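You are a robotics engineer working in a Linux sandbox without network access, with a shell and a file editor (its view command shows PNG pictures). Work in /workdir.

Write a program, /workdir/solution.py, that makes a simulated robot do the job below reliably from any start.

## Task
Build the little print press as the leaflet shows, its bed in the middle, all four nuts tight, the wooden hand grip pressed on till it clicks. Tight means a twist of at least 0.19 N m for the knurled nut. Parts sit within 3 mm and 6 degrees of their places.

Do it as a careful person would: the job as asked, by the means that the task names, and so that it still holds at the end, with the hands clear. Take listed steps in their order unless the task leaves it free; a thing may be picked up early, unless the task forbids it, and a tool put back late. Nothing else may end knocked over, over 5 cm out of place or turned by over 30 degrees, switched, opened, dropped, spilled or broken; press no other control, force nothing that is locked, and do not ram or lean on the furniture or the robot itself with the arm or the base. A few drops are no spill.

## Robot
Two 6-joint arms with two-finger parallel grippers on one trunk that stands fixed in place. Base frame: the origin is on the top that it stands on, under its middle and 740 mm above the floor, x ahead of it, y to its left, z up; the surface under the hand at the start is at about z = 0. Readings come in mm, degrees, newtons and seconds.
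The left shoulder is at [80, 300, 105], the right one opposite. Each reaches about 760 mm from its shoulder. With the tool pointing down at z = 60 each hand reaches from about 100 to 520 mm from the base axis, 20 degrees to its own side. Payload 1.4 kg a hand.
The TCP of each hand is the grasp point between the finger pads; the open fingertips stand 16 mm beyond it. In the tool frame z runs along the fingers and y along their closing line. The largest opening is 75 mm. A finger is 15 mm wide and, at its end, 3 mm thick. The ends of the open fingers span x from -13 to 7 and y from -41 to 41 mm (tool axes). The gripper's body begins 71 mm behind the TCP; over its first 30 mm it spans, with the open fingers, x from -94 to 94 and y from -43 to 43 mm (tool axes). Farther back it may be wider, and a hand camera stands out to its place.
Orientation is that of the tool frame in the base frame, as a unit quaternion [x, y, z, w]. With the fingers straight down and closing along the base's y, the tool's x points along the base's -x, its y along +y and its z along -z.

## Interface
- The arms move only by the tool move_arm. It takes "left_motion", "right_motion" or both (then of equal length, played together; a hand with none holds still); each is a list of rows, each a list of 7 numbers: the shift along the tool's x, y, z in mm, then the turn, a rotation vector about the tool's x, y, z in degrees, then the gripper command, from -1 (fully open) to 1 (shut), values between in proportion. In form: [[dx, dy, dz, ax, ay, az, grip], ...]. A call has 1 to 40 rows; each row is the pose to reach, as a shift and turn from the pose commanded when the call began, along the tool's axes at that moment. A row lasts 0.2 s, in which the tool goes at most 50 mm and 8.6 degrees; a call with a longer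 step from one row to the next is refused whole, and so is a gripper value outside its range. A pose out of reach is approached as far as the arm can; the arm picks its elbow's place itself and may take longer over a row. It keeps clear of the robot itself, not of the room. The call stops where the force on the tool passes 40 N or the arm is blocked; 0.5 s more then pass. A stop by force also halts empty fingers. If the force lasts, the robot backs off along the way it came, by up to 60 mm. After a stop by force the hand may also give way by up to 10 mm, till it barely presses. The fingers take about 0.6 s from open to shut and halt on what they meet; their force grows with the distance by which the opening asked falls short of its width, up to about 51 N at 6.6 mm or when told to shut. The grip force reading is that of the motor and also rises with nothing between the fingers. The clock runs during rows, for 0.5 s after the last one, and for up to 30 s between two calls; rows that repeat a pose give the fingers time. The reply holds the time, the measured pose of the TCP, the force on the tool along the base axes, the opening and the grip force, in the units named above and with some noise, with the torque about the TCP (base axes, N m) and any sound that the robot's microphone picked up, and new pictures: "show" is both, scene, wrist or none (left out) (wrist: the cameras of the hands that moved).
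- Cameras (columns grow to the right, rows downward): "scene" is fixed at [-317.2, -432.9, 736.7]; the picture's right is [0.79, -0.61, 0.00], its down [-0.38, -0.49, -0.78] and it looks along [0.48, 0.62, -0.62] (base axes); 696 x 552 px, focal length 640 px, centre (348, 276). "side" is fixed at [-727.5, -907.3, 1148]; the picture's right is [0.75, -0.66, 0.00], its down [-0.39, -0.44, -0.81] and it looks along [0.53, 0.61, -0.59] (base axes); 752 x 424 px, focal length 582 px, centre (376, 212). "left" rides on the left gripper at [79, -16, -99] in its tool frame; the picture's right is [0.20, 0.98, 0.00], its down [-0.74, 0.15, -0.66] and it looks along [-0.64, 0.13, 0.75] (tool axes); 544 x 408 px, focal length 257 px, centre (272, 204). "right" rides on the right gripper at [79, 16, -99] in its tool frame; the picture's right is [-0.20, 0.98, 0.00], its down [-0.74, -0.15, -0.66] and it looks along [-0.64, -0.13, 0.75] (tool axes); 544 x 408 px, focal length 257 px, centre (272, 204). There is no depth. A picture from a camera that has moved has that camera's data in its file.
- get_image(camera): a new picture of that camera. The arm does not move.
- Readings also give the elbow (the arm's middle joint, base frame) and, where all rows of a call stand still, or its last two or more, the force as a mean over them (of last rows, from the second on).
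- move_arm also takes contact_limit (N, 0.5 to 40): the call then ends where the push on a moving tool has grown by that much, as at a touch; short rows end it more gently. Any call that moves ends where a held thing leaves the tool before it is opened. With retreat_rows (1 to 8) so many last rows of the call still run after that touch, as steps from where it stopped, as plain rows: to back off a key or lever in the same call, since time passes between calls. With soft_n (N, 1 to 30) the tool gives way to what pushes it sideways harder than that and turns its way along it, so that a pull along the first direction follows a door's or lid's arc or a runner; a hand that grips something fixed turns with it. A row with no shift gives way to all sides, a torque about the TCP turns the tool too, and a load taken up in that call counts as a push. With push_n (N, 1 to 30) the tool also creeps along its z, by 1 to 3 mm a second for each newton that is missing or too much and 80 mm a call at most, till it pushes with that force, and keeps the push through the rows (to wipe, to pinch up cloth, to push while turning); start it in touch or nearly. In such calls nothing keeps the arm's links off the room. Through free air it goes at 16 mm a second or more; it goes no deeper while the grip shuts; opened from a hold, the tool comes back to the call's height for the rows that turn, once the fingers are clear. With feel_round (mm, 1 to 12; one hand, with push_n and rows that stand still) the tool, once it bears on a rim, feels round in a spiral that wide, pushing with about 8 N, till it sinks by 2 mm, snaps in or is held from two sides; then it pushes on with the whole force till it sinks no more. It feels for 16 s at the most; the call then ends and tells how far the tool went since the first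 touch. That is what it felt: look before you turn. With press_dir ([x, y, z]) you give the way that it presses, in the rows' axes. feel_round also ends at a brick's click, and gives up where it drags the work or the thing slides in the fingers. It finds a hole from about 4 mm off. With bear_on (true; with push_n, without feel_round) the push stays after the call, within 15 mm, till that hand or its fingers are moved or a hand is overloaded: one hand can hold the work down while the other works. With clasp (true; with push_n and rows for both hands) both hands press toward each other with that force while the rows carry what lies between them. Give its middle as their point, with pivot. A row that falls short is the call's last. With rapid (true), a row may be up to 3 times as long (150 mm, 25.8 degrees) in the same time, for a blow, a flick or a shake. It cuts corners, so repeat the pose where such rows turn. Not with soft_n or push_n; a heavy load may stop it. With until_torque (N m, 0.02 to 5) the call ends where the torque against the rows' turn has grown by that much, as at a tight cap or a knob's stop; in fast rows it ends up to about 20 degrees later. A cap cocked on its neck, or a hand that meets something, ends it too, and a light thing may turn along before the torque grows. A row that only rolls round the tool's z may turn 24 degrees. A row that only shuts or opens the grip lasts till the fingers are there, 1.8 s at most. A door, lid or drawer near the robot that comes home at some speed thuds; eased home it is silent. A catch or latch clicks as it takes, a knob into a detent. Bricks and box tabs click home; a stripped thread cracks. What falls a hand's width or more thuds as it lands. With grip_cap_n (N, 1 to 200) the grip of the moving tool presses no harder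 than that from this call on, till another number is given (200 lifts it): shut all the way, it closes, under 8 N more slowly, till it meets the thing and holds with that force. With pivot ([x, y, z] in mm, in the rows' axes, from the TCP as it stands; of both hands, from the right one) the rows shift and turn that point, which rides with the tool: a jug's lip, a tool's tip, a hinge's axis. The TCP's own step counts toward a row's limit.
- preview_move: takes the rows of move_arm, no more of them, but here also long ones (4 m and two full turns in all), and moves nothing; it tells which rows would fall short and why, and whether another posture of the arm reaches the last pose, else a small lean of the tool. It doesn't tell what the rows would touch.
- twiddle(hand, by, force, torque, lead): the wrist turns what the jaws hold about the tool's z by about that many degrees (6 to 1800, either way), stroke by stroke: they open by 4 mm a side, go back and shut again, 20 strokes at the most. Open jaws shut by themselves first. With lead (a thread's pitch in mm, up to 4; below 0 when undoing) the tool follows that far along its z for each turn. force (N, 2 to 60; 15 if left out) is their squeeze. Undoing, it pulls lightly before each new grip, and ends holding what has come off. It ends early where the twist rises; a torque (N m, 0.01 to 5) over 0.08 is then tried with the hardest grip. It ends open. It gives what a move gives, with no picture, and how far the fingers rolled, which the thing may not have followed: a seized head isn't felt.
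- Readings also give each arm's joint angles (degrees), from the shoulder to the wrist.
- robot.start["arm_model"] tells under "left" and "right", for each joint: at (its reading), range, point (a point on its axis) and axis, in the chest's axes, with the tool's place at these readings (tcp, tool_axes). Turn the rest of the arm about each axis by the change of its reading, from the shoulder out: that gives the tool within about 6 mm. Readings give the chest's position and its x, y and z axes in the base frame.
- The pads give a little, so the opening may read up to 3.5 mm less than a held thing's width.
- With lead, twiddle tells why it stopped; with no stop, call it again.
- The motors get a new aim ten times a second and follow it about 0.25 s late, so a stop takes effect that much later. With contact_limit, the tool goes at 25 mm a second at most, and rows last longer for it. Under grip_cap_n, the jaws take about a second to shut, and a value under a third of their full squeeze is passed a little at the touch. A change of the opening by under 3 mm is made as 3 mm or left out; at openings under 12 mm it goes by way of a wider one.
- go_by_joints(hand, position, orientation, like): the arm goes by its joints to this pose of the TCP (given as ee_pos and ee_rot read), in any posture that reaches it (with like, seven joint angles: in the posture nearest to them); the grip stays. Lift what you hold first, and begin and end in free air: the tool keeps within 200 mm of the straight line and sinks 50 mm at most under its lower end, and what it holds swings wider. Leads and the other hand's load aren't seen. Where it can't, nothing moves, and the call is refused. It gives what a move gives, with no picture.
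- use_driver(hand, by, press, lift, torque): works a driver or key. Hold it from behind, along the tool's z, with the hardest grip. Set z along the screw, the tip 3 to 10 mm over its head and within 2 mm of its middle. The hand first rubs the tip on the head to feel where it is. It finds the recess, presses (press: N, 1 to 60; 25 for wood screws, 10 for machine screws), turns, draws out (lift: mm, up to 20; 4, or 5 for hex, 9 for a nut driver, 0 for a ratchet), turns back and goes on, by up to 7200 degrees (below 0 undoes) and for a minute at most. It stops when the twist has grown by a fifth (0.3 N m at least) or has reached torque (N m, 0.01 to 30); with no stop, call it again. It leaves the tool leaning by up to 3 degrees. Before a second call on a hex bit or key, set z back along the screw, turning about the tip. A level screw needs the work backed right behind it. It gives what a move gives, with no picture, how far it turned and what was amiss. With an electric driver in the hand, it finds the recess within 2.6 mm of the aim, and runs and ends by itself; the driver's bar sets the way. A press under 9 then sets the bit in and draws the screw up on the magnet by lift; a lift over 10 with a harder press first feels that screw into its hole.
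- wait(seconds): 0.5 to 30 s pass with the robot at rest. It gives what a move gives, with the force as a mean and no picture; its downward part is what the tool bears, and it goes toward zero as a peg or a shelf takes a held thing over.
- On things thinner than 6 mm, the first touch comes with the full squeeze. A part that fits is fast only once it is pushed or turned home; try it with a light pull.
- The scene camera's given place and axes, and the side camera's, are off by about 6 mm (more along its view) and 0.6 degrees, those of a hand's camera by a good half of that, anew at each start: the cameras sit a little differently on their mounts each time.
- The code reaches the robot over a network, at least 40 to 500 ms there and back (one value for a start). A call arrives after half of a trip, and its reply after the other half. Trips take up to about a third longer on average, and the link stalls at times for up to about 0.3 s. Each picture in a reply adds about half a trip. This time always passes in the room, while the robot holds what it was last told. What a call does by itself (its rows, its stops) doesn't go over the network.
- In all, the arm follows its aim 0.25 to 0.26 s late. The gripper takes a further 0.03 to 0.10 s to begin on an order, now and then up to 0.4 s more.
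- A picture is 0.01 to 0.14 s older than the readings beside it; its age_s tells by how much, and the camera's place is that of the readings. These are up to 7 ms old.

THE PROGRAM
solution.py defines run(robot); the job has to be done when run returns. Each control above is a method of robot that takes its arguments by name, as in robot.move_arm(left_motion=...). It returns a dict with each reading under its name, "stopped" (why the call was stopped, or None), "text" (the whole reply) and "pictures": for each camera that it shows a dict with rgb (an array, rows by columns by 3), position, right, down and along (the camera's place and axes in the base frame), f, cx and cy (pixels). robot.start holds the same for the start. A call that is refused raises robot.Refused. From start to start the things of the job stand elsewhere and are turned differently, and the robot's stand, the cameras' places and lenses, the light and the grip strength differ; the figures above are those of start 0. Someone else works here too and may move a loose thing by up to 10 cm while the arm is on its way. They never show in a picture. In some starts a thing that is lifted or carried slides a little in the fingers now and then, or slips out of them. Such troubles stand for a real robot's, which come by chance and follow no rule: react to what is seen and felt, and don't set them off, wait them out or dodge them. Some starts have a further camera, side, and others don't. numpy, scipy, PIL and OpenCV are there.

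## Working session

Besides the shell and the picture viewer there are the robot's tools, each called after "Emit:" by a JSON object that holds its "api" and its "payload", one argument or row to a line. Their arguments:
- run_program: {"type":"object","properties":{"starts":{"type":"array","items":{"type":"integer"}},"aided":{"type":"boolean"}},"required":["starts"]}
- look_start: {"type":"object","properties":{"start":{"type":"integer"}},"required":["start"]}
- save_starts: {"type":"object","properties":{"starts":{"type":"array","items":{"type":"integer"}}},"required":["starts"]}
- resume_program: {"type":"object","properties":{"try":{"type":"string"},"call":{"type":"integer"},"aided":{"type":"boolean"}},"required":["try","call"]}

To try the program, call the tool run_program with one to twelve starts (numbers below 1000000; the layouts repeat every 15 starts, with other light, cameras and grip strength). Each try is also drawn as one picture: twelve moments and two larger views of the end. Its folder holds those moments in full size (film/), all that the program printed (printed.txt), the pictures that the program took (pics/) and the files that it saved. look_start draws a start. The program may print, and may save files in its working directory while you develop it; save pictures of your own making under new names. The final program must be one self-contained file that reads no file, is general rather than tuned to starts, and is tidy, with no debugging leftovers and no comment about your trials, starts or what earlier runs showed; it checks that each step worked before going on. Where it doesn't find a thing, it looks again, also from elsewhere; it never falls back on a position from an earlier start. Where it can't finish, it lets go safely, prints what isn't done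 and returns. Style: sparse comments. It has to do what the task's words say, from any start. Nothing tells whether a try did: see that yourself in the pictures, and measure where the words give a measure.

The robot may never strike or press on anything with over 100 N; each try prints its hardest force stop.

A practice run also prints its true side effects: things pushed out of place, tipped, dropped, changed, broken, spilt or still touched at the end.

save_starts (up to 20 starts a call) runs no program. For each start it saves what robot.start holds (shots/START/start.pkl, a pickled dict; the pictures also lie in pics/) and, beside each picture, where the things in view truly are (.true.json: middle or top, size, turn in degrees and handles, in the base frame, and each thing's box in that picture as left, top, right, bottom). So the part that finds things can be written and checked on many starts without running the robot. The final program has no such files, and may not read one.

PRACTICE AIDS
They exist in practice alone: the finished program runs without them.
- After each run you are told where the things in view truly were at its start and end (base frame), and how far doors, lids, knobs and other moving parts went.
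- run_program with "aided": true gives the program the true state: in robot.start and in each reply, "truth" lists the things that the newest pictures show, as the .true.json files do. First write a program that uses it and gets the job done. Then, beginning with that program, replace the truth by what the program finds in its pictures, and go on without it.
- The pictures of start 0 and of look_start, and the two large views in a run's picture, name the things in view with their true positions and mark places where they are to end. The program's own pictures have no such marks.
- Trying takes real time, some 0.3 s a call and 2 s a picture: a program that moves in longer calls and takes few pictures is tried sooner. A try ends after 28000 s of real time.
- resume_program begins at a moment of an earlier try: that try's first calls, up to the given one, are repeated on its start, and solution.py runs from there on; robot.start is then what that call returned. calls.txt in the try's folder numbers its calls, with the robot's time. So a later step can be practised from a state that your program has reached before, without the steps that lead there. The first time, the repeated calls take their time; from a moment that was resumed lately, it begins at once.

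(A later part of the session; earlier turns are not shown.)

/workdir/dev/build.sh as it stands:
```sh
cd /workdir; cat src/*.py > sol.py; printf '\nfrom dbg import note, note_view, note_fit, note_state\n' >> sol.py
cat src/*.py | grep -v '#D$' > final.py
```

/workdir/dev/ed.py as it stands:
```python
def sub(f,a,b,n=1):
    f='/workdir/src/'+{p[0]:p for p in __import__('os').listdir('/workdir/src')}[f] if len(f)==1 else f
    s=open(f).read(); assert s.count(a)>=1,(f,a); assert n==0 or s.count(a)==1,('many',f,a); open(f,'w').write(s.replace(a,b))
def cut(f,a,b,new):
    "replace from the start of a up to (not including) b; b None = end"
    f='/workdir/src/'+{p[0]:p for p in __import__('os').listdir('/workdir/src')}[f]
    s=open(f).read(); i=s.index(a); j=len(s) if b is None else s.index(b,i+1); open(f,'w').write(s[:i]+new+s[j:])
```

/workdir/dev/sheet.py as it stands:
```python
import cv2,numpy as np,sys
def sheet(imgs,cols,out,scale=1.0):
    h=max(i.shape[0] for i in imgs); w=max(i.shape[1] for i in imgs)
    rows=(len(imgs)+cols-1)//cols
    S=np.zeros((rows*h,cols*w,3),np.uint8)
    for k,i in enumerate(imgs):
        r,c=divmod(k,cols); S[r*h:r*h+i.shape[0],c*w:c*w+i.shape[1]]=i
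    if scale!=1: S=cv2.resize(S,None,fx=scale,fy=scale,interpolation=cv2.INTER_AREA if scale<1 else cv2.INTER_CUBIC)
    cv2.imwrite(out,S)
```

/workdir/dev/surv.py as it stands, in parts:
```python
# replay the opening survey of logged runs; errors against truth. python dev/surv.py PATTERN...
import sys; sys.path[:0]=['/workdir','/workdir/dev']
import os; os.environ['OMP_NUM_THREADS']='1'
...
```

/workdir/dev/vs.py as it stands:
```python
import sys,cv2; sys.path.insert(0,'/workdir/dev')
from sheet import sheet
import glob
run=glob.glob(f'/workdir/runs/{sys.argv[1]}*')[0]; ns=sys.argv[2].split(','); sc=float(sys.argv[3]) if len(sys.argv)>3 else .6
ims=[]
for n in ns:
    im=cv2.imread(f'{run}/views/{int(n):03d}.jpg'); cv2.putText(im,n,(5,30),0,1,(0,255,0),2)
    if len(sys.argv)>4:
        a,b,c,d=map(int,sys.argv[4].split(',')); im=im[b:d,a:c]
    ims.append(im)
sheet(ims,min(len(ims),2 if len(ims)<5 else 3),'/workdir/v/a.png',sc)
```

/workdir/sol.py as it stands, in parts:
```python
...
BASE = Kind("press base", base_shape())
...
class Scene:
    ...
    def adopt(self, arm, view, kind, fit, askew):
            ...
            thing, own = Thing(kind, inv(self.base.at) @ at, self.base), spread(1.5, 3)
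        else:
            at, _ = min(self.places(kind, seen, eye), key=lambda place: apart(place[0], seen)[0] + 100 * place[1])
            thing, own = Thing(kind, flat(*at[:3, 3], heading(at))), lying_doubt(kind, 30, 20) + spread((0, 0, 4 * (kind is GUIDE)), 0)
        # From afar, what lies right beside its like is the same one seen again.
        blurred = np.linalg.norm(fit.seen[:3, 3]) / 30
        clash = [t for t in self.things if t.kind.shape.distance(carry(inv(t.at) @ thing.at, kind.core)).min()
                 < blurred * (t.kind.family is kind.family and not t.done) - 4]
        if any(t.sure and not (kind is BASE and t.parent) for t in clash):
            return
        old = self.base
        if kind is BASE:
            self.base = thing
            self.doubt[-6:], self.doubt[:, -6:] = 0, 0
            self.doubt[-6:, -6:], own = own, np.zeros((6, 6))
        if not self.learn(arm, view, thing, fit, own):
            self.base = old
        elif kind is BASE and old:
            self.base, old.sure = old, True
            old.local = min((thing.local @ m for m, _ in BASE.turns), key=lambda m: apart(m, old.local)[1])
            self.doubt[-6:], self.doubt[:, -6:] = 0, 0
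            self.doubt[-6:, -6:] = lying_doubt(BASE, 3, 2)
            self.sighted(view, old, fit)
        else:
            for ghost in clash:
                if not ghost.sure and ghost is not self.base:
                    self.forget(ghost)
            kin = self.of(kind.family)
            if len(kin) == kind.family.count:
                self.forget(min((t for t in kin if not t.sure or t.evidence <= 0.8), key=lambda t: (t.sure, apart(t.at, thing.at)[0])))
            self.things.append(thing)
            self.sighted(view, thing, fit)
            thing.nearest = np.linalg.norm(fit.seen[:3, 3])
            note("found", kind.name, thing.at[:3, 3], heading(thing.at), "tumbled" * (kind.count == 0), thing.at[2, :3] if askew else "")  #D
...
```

View /workdir/v/a.png

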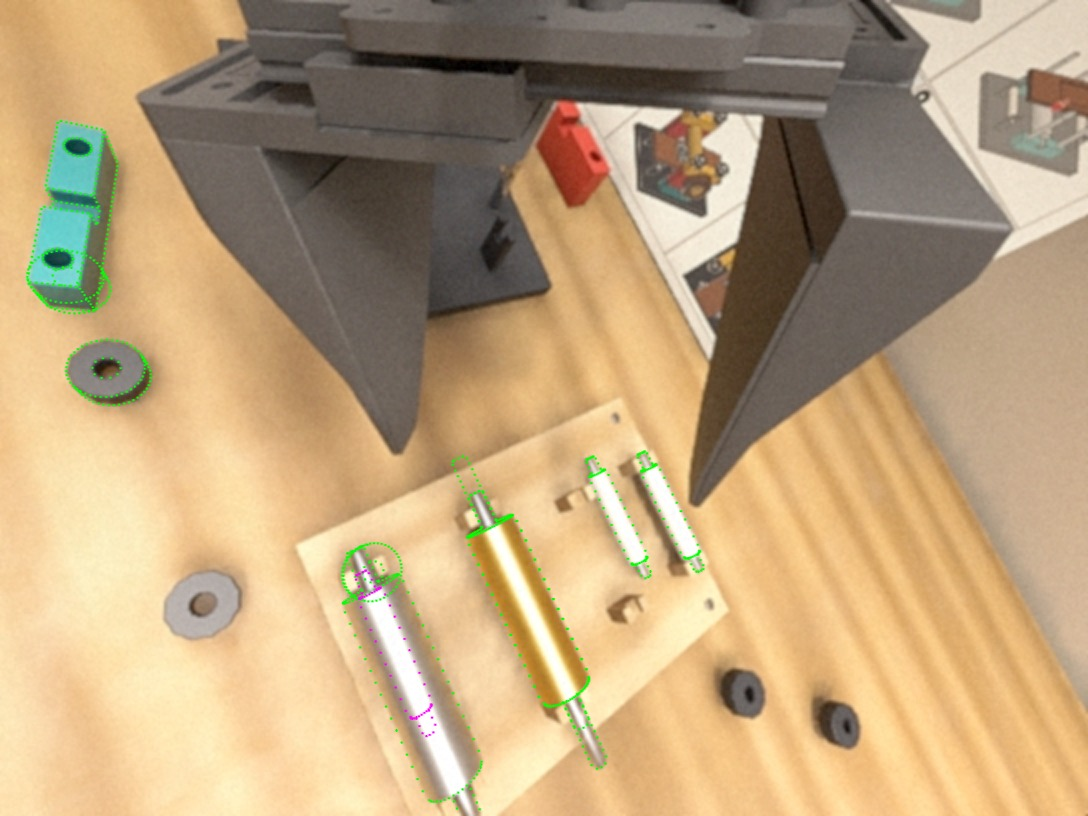

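```bash
cd /workdir && python - <<'E'
import sys; sys.path[:0]=['/workdir/dev']
from ed import *
sub('f',"        if any(t.sure and not (kind is BASE and t.parent) for t in clash):\n            return\n","        firm = [t for t in clash if t.sure and (t.parent or t is self.base or t.evidence > fit.quality - 0.2)]\n        if any(kind is not BASE or not t.parent for t in firm):\n            return\n")
sub('f',"                if not ghost.sure and ghost is not self.base:","                if ghost not in firm and ghost is not self.base:")
E
sh dev/build.sh; for s in 106 108 111 112 113 114 115 117 105 109 110; do echo "$s $(grep -E 'BED|inspect bed' runs/038_start$s/out.txt | sed -E 's/^\[[0-9 ]*\] //; s/BED ([-0-9.]+).*/B \1/; s/inspect bed True (\[[^]]*\]).*/I \1/' | tr '\n' ' ')"; done; grep -B12 -A3 "bed cannot" runs/038_start110/out.txt | cut -c1-160; ls runs/038_start110 runs/038_start110/film | head -40
```

```text
106 I [-0.49  0.01  0.28] B -1.22 
108 I [-2.18 -0.44  0.67] B -2.75 B -1.97 B -1.52 B -0.40 B -1.87 B -2.14 B -0.84 B 1.08 B 0.94 B 1.79 B 0.11 B 0.27 
111 I [-1.4   0.23  0.38] B -1.77 B -1.83 B -1.01 B -1.02 B 0.10 B -0.16 
112 I [-0.73  0.48  0.73] B -0.59 
113 I [-1.97 -0.21  0.58] B -1.69 
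114 I [-0.8  -0.24  0.34] B -1.34 
115 I [-0.3   0.49  0.53] B -1.30 
117 I [ 2.17 -0.26  0.76] B 2.04 B 2.43 B 1.62 B 0.43 B 0.17 
105 I [1.66 0.52 0.72] B 1.16 
109 I [-0.15  0.49  0.73] B -1.41 
110 I [-0.96 -0.25  0.92] B -2.52 B -5.49 B 1.23 
[1178 2065] GRIP bed gap 55.00 off [-0.31 -0.6   0.12]
[1181 2067] view 181 left tcp [374.8   95.    66.22] gap 55.00 q [-34.  15.  11.  46.  13. -31.]
[1181 2067]    measure press base q 0.95 c 0.92 s 0.05 [296.5  95.7  -0.9] yaw 88.9 far 134
[1181 2067]    learn press base d [-1.32  0.66  0.34] [ 0.02  0.24 -0.2 ] strain 1.0
[1181 2067]    measure bed q 0.86 c 0.55 s 0.21 [302.7  97.1  43.4] yaw 179.1 far 94
[1181 2067]    learn bed d [-2.9   0.34  0.53] [-0.33  0.1   0.2 ] strain 4.4
[1181 2067] BED -5.49 [0.6 0.1 1.3]
[1184 2071] view 182 left tcp [371.04  96.16  65.56] gap 55.00 q [-35.  14.  13.  45.  13. -31.]
[1184 2071]    measure press base q 1.00 c 0.79 s 0.04 [297.   96.5  -1.2] yaw 89.0 far 134
[1184 2071]    learn press base d [-0.34  0.04  0.05] [ 0.29  0.15 -0.05] strain 0.9
[1184 2071]    measure bed q 0.92 c 0.42 s 0.19 [302.1  96.9  43.7] yaw 179.8 far 94
[1184 2071]    learn bed d [0.84 0.28 0.78] [2.28 0.14 0.78] strain 60.4
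[1186 2076] TROUBLE the bed cannot be made out
[1190 2079] view 183 left tcp [362.04  96.3  135.62] gap 74.90 q [-34.  17.  -8.  69.   9. -31.]
[1190 2079]    measure press base q 0.85 c 0.98 s 0.07 [297.7  97.7  -0.8] yaw 89.2 far 215
[1190 2079]    learn press base d [ 0.98 -0.61  0.47] [0.07 0.15 0.19] strain 0.8
runs/038_start110:
calls.txt
film
film.png
fits.pkl
log.pkl
out.txt
pics
printed.txt
solution.py
states
views

runs/038_start110/film:
00_0s.png
01_49s.png
02_129s.png
03_203s.png
04_321s.png
05_474s.png
06_725s.png
07_894s.png
08_1103s.png
09_1359s.png
10_1853s.png
11_2084s.png
```

```bash
cd /workdir && grep -B14 -A2 "GRIP bed" runs/038_start110/out.txt | tail -17 | cut -c1-160; tail -12 runs/038_start110/out.txt | cut -c1-160; python dev/vs.py 038_start110 180,181,182,183 0.7
```

```text
[1151 2013] inspect hand grip True [ 1.64 -0.21 -0.27] [1.64 0.21 0.27] 0.61
[1157 2027] view 179 left tcp [283.33  25.34 135.03] gap 58.30 q [-53.  22. -15.  81.  17. -50.]
[1157 2027]    measure press base q 0.77 c 0.91 s 0.12 [296.9  96.3  -1.8] yaw 88.9 far 257
[1157 2027]    learn press base d [-0.6   0.31 -0.65] [ 0.08  0.17 -0.17] strain 0.5
[1162 2041] squeeze 12 42.70
[1163 2042] SOUND ['heard: snap']
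[1163 2042] squeeze 30 40.80
[1164 2043] squeeze 200 40.10
[1170 2053] view 180 left tcp [346.46  93.62 132.03] gap 74.90 q [-37.   9.   3.  61.  13. -33.]
[1170 2053]    measure press base q 0.97 c 0.78 s 0.05 [297.9  97.6  -1.1] yaw 89.3 far 206
[1170 2053]    learn press base d [ 0.75 -0.68  0.17] [0.1  0.18 0.25] strain 0.8
[1170 2053]    measure bed q 0.96 c 0.98 s 0.29 [299.2  97.6  43.8] yaw 178.9 far 165
[1170 2053]    learn bed d [ 0.39 -0.05  0.89] [ 0.17  0.15 -0.01] strain 1.4
[1170 2053] BED -2.52 [-1.5  0.3 -0.7]
[1178 2065] GRIP bed gap 55.00 off [-0.31 -0.6   0.12]
[1181 2067] view 181 left tcp [374.8   95.    66.22] gap 55.00 q [-34.  15.  11.  46.  13. -31.]
[1181 2067]    measure press base q 0.95 c 0.92 s 0.05 [296.5  95.7  -0.9] yaw 88.9 far 134
[1184 2071] view 182 left tcp [371.04  96.16  65.56] gap 55.00 q [-35.  14.  13.  45.  13. -31.]
[1184 2071]    measure press base q 1.00 c 0.79 s 0.04 [297.   96.5  -1.2] yaw 89.0 far 134
[1184 2071]    learn press base d [-0.34  0.04  0.05] [ 0.29  0.15 -0.05] strain 0.9
[1184 2071]    measure bed q 0.92 c 0.42 s 0.19 [302.1  96.9  43.7] yaw 179.8 far 94
[1184 2071]    learn bed d [0.84 0.28 0.78] [2.28 0.14 0.78] strain 60.4
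[1186 2076] TROUBLE the bed cannot be made out
[1190 2079] view 183 left tcp [362.04  96.3  135.62] gap 74.90 q [-34.  17.  -8.  69.   9. -31.]
[1190 2079]    measure press base q 0.85 c 0.98 s 0.07 [297.7  97.7  -0.8] yaw 89.2 far 215
[1190 2079]    learn press base d [ 0.98 -0.61  0.47] [0.07 0.15 0.19] strain 0.8
[1190 2079]    measure bed q 0.94 c 0.98 s 0.30 [295.8  97.9  43.5] yaw 178.9 far 172
[1190 2079]    learn bed d [ 7.25 -0.44  0.53] [ 0.05  0.01 -0.11] strain 8.4
[1190 2079] BED 1.23 [-1.1  1.3 -0.4]
```

View /workdir/v/a.png

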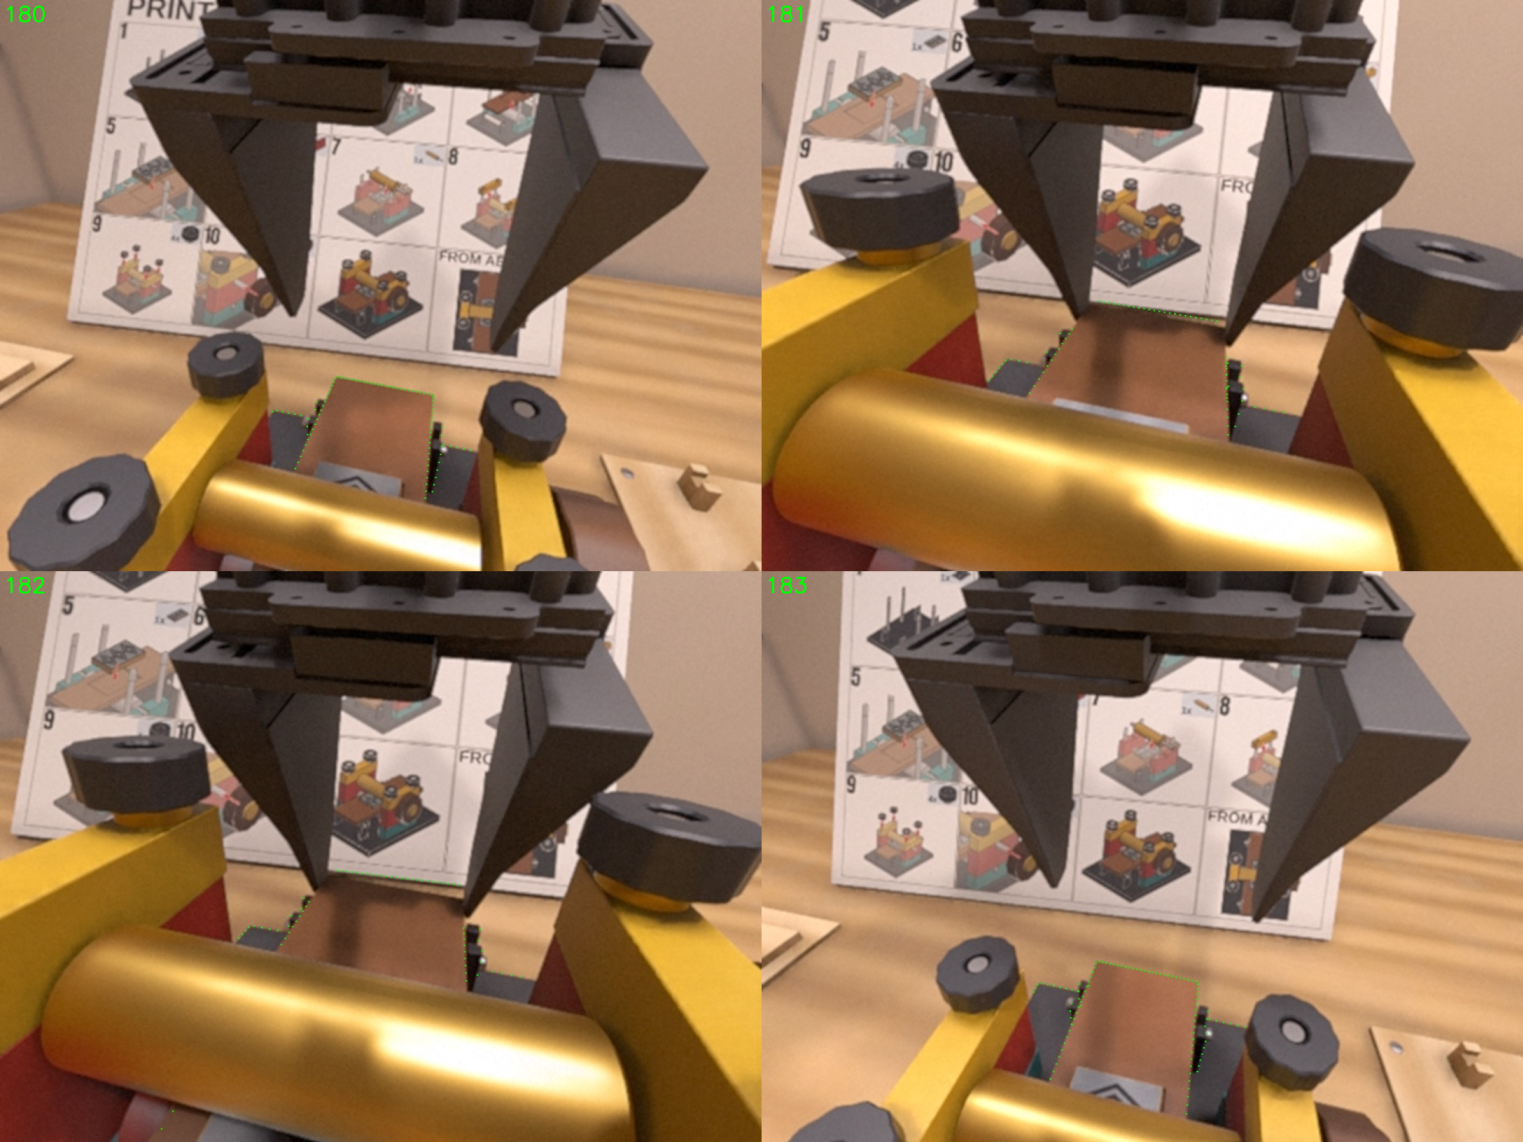

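```bash
cd /workdir && grep -B14 "missed the lino" runs/038_start108/out.txt | cut -c1-160; echo; grep -B16 "cannot be made out in" runs/038_start117/out.txt | cut -c1-160; echo; grep -B8 "TROUBLE.*slid" runs/038_start110/out.txt | cut -c1-160;  grep -B3 "TROUBLE.*slipped" runs/038_start11[03]/out.txt | cut -c1-190
```

```text
[352 601]    measure nut q 0.94 c 0.28 s 1.00 [ 169.5 -142.6    0.1] yaw 0.0 far 269
[352 601]    learn nut d [-0.35 -1.47  0.06] [-0.67  0.52  0.05] strain 0.5
[352 601] PLAN lino block left cost 5.14 from [ 226.32 -165.92    5.  ] to [332.44  41.37  48.93] grip [-6.43  0.   21.58] 40.00 True 0 0
[356 612] view 66 left tcp [ 226.14 -114.96   79.81] gap 74.70 q [-65.  17.  12.  24. -16.  18.]
[356 612]    measure lino block q 0.62 c 0.66 s 1.00 [ 228.1 -175.5   13.2] yaw 90.5 far 203
[356 612]    learn lino block d [-9.62 -1.8   8.24] [-0.22  1.06  0.31] strain 9.3
[356 612]    measure brass roller q 0.76 c 0.56 s 0.99 [ 288.8 -203.6   14.3] yaw -90.0 far 242
[356 612]    learn brass roller d [-6.89 -1.5  -3.61] [-0.27  0.83 -0.18] strain 14.8
[356 612]    measure nut q 0.81 c 0.52 s 1.00 [ 173.2 -134.4   -1.1] yaw -0.0 far 177
[356 612]    learn nut d [ 3.61  7.93 -1.12] [ 0.49 -0.5  -0.03] strain 9.5
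[361 618] view 67 left tcp [ 224.82 -151.04   47.5 ] gap 49.60 q [-67.  25.   8.  19. -15.  17.]
[361 618]    measure lino block q 0.63 c 0.19 s 1.00 [ 226.9 -147.9   13.1] yaw 91.0 far 132
[361 618]    learn lino block d [23.06 -0.49  8.11] [0.43 1.42 0.45] strain 9.1
[367 627] GRIP lino block gap 0.00 off [-2.29  0.87  0.05]
[369 630] TROUBLE the fingers missed the lino block

[777 1384] peck nut dist 15.73 aim 7.50 [-0.6 -0.4  0.8]
[780 1387] view 127 right tcp [234.2   51.72 136.91] gap 24.70 q [ 53.  15.  -3.  63.  37. -64.]
[780 1387]    measure yoke q 0.96 c 0.96 s 0.66 [208.   38.4  74.4] yaw -146.2 far 159
[780 1387]    learn yoke d [-0.29  1.6   0.29] [-0.42 -0.01 -0.44] strain 4.3
[780 1387]    measure press base q 0.94 c 1.00 s 0.06 [236.3  -4.6  -0.2] yaw 124.6 far 183
[780 1387]    learn press base d [-0.07  0.26 -0.29] [ 0.05 -0.17 -0.25] strain 1.0
[780 1387]    measure nut q 0.79 c 0.43 s 0.14 [229.8  57.1 113.8] yaw 124.6 far 143
[780 1387]    learn nut d [-0.03  0.12  0.28] [ 0.26 -0.96  0.  ] strain 0.3
[785 1394]   stop right stopped in row 4 (right hand): the force on the tool changed by as much as was asked; the commanded pose now lies on the row's line, as 
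[785 1394] peck nut dist 14.64 aim 7.50 [-0.6 -1.1 -0.1]
[788 1397] view 128 right tcp [234.47  50.44 137.97] gap 24.70 q [ 53.  15.  -3.  63.  37. -65.]
[788 1397]    measure yoke q 0.99 c 0.97 s 0.41 [206.2  39.6  74.6] yaw -146.1 far 162
[788 1397]    learn yoke d [ 0.6  -1.31  0.35] [-0.17  0.18 -0.09] strain 3.2
[788 1397]    measure press base q 0.91 c 0.98 s 0.05 [235.7  -3.5  -0.2] yaw 125.0 far 185
[788 1397]    learn press base d [ 1.04  0.08 -0.27] [0.06 0.2  0.27] strain 2.2
[788 1397]    measure nut q 0.00 c 0.00 s 0.00 [231.4  55.4 114.2] yaw 124.8 far 143
[789 1399] TROUBLE the nut cannot be made out in the hand

[272 471]    measure white guide roller q 0.53 c 0.40 s 0.97 [344.2  -4.7   7. ] yaw 112.4 far 158
[272 471]    learn white guide roller d [-1.21  0.01  1.35] [-0.13 -0.33  0.34] strain 0.6
[276 477] GRIP white guide roller gap 10.80 off [ 0.51 -0.31  0.47]
[281 484] view 49 right tcp [360.13  91.74 145.74] gap 10.80 q [ 57.  36. -36.  63.  -1. -40.]
[281 484]    measure press base q 0.83 c 0.80 s 0.42 [299.8  95.6  -0. ] yaw 89.0 far 229
[281 484]    learn press base d [-1.22 -2.37  0.43] [-0.02  0.29 -0.22] strain 1.4
[281 484]    measure white guide roller q 0.87 c 0.50 s 0.62 [360.8  97.1 137.4] yaw 92.1 far 131
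[281 484]    learn white guide roller d [0.33 0.21 5.46] [  0.04 -11.21  -0.04] strain 6.4
[283 488] TROUBLE the white guide roller has slid in the fingers
runs/038_start110/out.txt-[231 396] GRIP white guide roller gap 10.60 off [-0.4   0.26 -0.45]
runs/038_start110/out.txt-[234 402]   stop left stopped in row 11 (left hand): the held thing left the tool; the commanded pose is now the measured one [ 0.1 -0.5  0.6] []
runs/038_start110/out.txt-[234 402] no way left False [-32.16  16.89  -9.97  70.8  -18.19  55.08] [-30.18  15.47  -8.36  71.89 -19.62  58.65]
runs/038_start110/out.txt:[234 402] TROUBLE the white guide roller has slipped
--
runs/038_start113/out.txt-[341 630] GRIP tall bearing block gap 15.80 off [ 0.49 -0.01  0.08]
runs/038_start113/out.txt-[344 635]   stop left stopped in row 7 (left hand): the held thing left the tool; the commanded pose is now the measured one [-1.   0.  -0.2] []
runs/038_start113/out.txt-[344 635] no way left False [ 11.74 -17.13  32.83  64.18  28.23 -70.23] [-65.91  29.07 -29.51  76.05  26.21 -60.2 ]
runs/038_start113/out.txt:[344 635] TROUBLE the tall bearing block has slipped
--
runs/038_start113/out.txt-[531 983] GRIP yoke gap 15.20 off [-0.   -0.23  0.08]
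runs/038_start113/out.txt-[534 989]   stop left stopped in row 10 (left hand): the held thing left the tool; the commanded pose is now the measured one [-0.5  1.  -1.3] []
runs/038_start113/out.txt-[534 989] no way left False [-20.22   2.67  17.58  70.12   1.94  20.18] [-71.91  26.86 -22.4   81.92   8.9  110.82]
runs/038_start113/out.txt:[534 989] TROUBLE the yoke has slipped
```

```bash
cd /workdir && grep -E "PLAN lino|found lino|GRIP lino" runs/038_start108/out.txt | cut -c1-170; python dev/vs.py 038_start108 64,66,67,68 0.6; cp v/a.png v/b.png; awk -F'[][ ]' '$2>=760 && $2<=778' runs/038_start117/out.txt | cut -c1-150 | grep -v stop;  python dev/vs.py 038_start117 125,126,127,128 0.6; python -c "
import cv2,numpy as np
a=cv2.imread('/workdir/v/a.png');b=cv2.imread('/workdir/v/b.png');cv2.imwrite('/workdir/v/a.png',np.vstack([b,a]))"
```

```text
[17 32] found lino block [ 226.61 -168.17    4.94] 91.97  
[332 559] PLAN lino block left cost 2.81 from [ 229.46 -163.41    5.  ] to [331.09  40.7   48.68] grip [-3.75  0.   22.14] 22.00 True 0 0
[342 583] PLAN lino block right cost 2.81 from [ 226.76 -168.61    4.99] to [332.3   41.46  48.95] grip [-3.75  0.   22.14] 22.00 True 0 0
[352 601] PLAN lino block left cost 5.14 from [ 226.32 -165.92    5.  ] to [332.44  41.37  48.93] grip [-6.43  0.   21.58] 40.00 True 0 0
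[367 627] GRIP lino block gap 0.00 off [-2.29  0.87  0.05]
[369 630] PLAN lino block left cost 3.10 from [ 225.25 -146.02    5.01] to [332.5   41.29  48.84] grip [-12.59   0.    21.9 ] 15.00 True 0 0
[373 635] found lino block [ 240.11 -214.04    5.04] 0.67  
[373 635] PLAN lino block right cost 2.79 from [ 240.11 -214.04    5.04] to [332.43  41.33  48.8 ] grip [-3.75  0.   22.14] 22.00 True 0 0
[393 674] found lino block [143.33 134.2   -0.01] 77.86  
[393 674] PLAN lino block left cost 2.55 from [143.33 134.2   -0.01] to [332.07  39.75  49.17] grip [-2.59  0.   21.9 ] 15.00 True 0 0
[404 694] GRIP lino block gap 34.80 off [-0.13  0.56 -0.12]
[763 1368] peck nut dist 16.12 aim 7.50 [-0.9 -1.4 -0.2]
[766 1371] view 125 right tcp [234.72  51.   135.14] gap 24.70 q [ 53.  15.  -2.  62.  37. -65.]
[766 1371]    measure yoke q 0.98 c 0.97 s 0.54 [208.   38.7  74.9] yaw -146.0 far 158
[766 1371]    learn yoke d [-0.19  0.94  0.84] [-0.2   0.08 -0.18] strain 2.3
[766 1371]    measure press base q 1.00 c 0.94 s 0.04 [236.5  -4.5   0.3] yaw 124.8 far 180
[766 1371]    learn press base d [ 0.09 -0.05  0.13] [ 0.19  0.37 -0.02] strain 1.4
[768 1374] peck nut dist 15.60 aim 7.50 [0.3 0.1 0.8]
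[771 1377] view 126 right tcp [235.09  50.33 137.7 ] gap 24.70 q [ 53.  15.  -3.  63.  37. -64.]
[771 1377]    measure yoke q 0.98 c 0.98 s 0.45 [206.6  39.3  74.3] yaw -146.1 far 162
[771 1377]    learn yoke d [ 0.79 -0.54 -0.07] [-0.15  0.26 -0.3 ] strain 2.0
[771 1377]    measure press base q 0.96 c 0.97 s 0.05 [236.   -3.6  -0.2] yaw 125.2 far 185
[771 1377]    learn press base d [ 0.96 -0.12 -0.33] [0.14 0.43 0.39] strain 3.8
[771 1377]    measure nut q 0.86 c 0.31 s 0.14 [231.7  55.3 114.2] yaw 124.3 far 143
[771 1377]    learn nut d [ 0.26  0.25 -0.26] [ 0.4  -0.28  0.  ] strain 0.5
[777 1384] peck nut dist 15.73 aim 7.50 [-0.6 -0.4  0.8]
```

View /workdir/v/a.png

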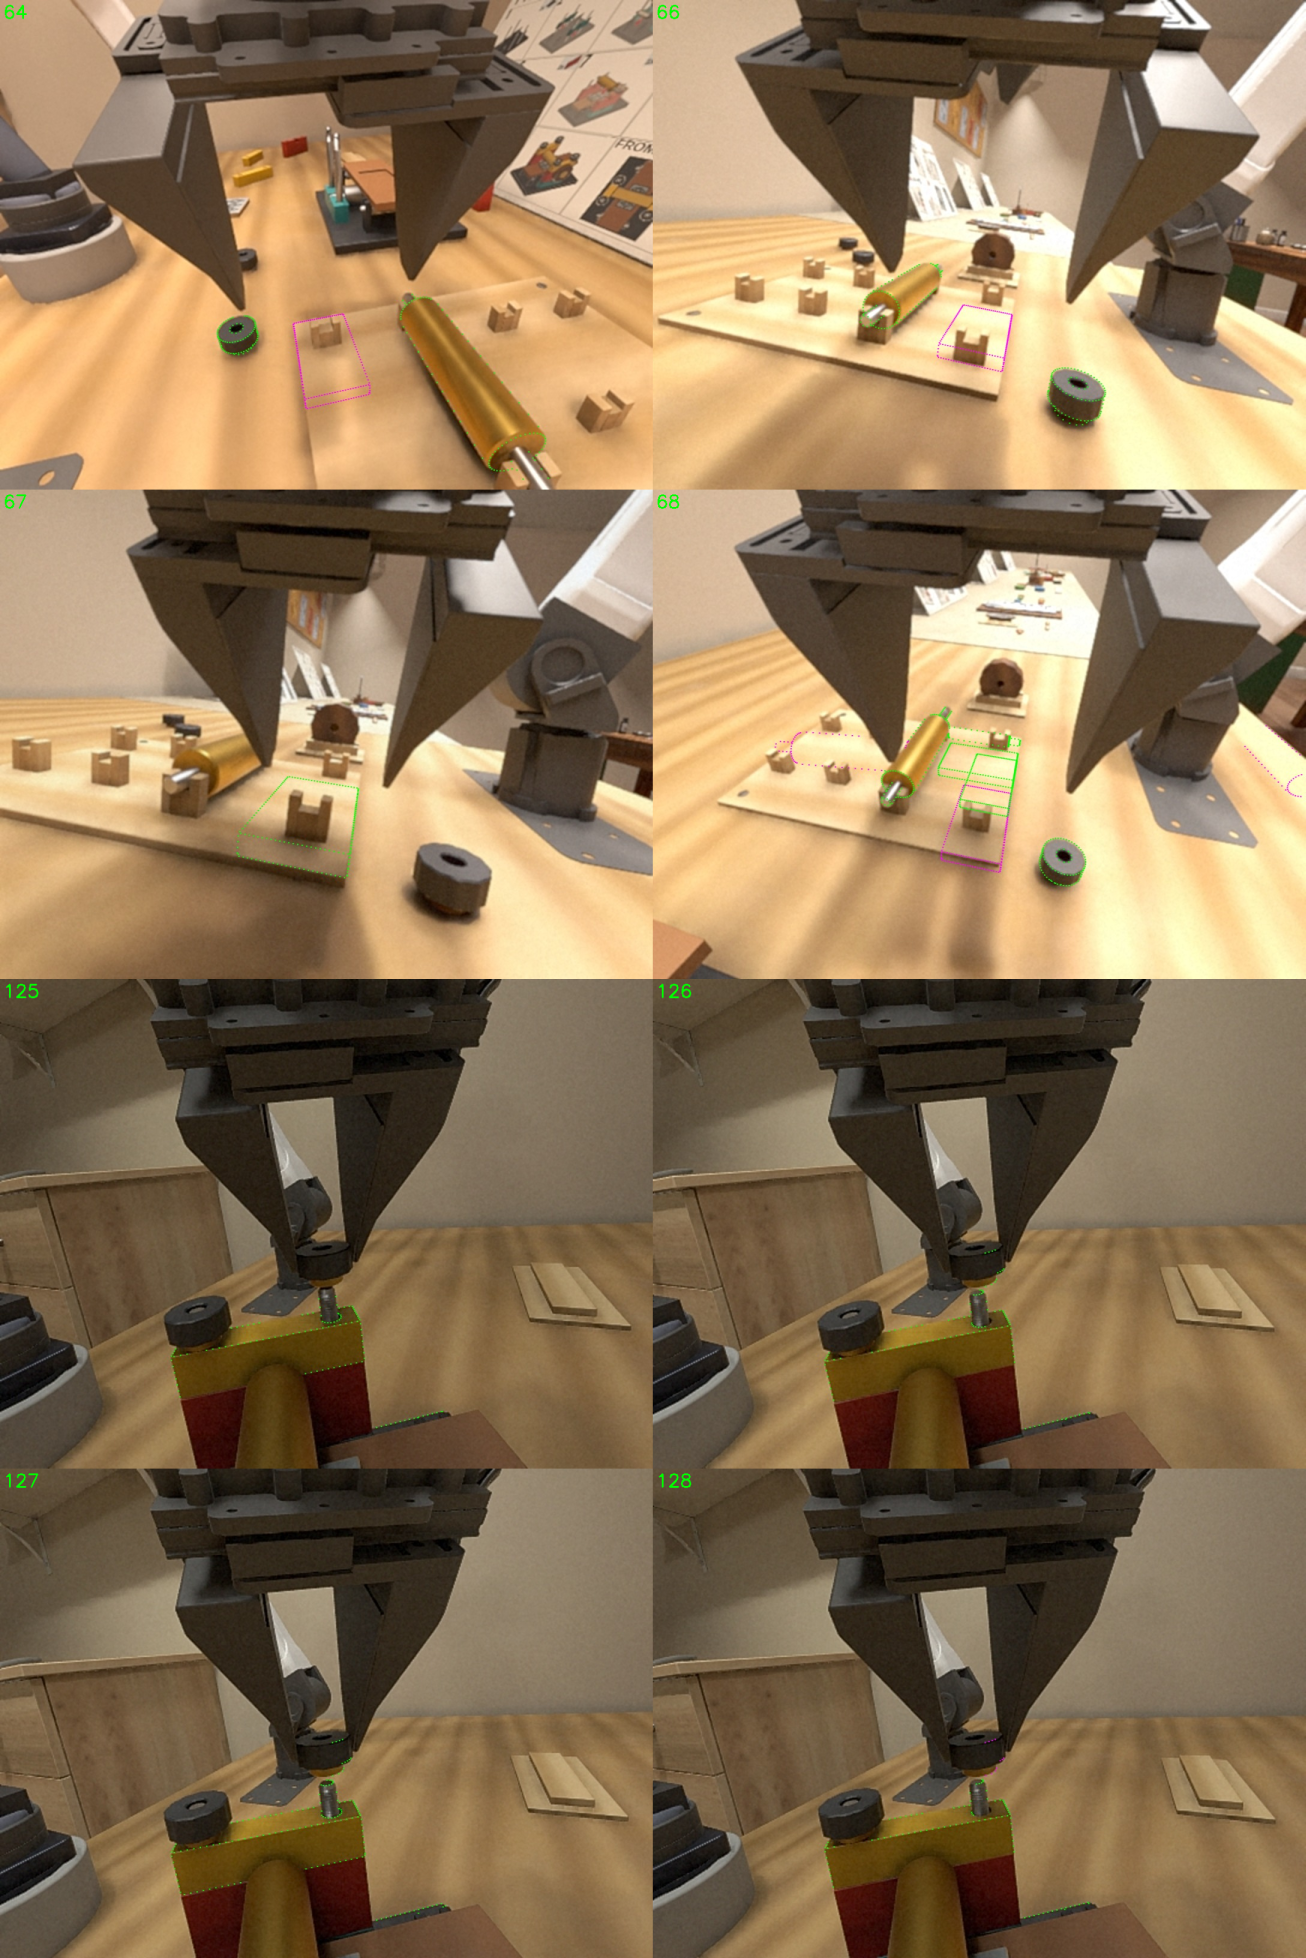

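```bash
cd /workdir && cat >> /tmp/st.py <<'E'
print('-----')
for tag in('measure','anew'):
  for k in sorted({r[4] for r in rows}):
    q=np.array([r[5] for r in rows if r[4]==k and r[3]==tag]); c=np.array([r[6] for r in rows if r[4]==k and r[3]==tag])
    if len(q): print(tag,k[:12].ljust(12),len(q),np.percentile(q,[.5,2,5,20,50]).round(2),np.percentile(c,[2,10,50]).round(2))
print([(r[0][4:],r[1],r[3][0],r[5],r[6],r[7]) for r in rows if r[4]=='lino block' and r[5]<.8])
E
python /tmp/st.py | awk '/-----/,0'
```

```text
-----
measure bed          546 [0.66 0.78 0.82 0.88 0.96] [0.3  0.58 0.96]
measure brass roller 550 [0.7  0.74 0.78 0.84 0.88] [0.21 0.62 0.82]
measure fingers      72 [0.84 0.85 0.87 0.89 0.9 ] [0. 0. 0.]
measure hand grip    571 [0.66 0.74 0.78 0.83 0.88] [0.42 0.69 0.88]
measure lino block   304 [0.63 0.75 0.81 0.91 0.96] [0.19 0.39 0.97]
measure nut          2470 [0.67 0.75 0.79 0.86 0.91] [0.19 0.37 0.66]
measure press base   4109 [0.58 0.68 0.74 0.83 0.89] [0.23 0.42 0.75]
measure short bearin 570 [0.72 0.79 0.83 0.89 0.94] [0.47 0.72 0.9 ]
measure steel roller 361 [0.59 0.71 0.74 0.81 0.87] [0.18 0.25 0.41]
measure tall bearing 647 [0.64 0.82 0.84 0.9  0.93] [0.34 0.66 0.91]
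measure white guide  713 [0.58 0.66 0.73 0.8  0.86] [0.   0.36 0.79]
measure yoke         1050 [0.78 0.83 0.86 0.91 0.96] [0.3  0.7  0.95]
anew bed          41 [0.73 0.77 0.8  0.83 0.89] [0.74 0.93 0.99]
anew brass roller 47 [0.34 0.34 0.36 0.49 0.62] [0.33 0.38 0.72]
anew hand grip    38 [0.45 0.48 0.55 0.67 0.74] [0.24 0.49 0.8 ]
anew lino block   45 [0.36 0.44 0.49 0.93 0.97] [0.26 0.8  0.99]
anew nut          192 [0.55 0.56 0.65 0.85 0.97] [0.33 0.57 0.91]
anew press base   43 [0.18 0.19 0.22 0.31 0.7 ] [0.02 0.1  0.69]
anew short bearin 107 [0.36 0.37 0.5  0.78 0.94] [0.46 0.57 0.78]
anew steel roller 25 [0.28 0.3  0.33 0.43 0.56] [0.08 0.21 0.37]
anew tall bearing 119 [0.22 0.29 0.34 0.59 0.91] [0.25 0.56 0.88]
anew white guide  105 [0.39 0.4  0.44 0.56 0.8 ] [0.08 0.24 0.81]
anew yoke         81 [0.2  0.23 0.3  0.43 0.6 ] [0.31 0.47 0.81]
[('start61', 51, 'a', 0.57, 0.49, 208), ('start69', 53, 'm', 0.78, 0.38, 161), ('start79', 68, 'm', 0.79, 0.41, 148), ('start91', 16, 'm', 0.79, 0.77, 168), ('start106', 63, 'm', 0.75, 0.65, 159), ('start106', 64, 'm', 0.77, 0.41, 138), ('start108', 20, 'm', 0.68, 0.27, 297), ('start108', 63, 'm', 0.58, 0.15, 287), ('start108', 65, 'm', 0.65, 0.54, 264), ('start108', 66, 'm', 0.62, 0.66, 203), ('start108', 67, 'm', 0.63, 0.19, 132), ('start108', 68, 'a', 0.45, 0.52, 264), ('start111', 34, 'a', 0.47, 0.69, 283), ('start111', 60, 'a', 0.34, 0.0, 230), ('start111', 62, 'm', 0.75, 0.44, 292)]
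```

```bash
cd /workdir; ls; cat dev/build.sh; wc -l src/*
```

```text
__pycache__
dev
final.py
pics
runs
shots
sol.py
solution.py
src
src_025
src_026
src_033
src_035
src_038
src_ctx4
start0
v
cd /workdir; cat src/*.py > sol.py; printf '\nfrom dbg import note, note_view, note_fit, note_state\n' >> sol.py
cat src/*.py | grep -v '#D$' > final.py
   222 src/a_geom.py
   188 src/b_parts.py
   270 src/c_vision.py
   231 src/d_body.py
   158 src/e_arm.py
   411 src/f_scene.py
   268 src/g_plan.py
   582 src/h_job.py
  2330 total
```

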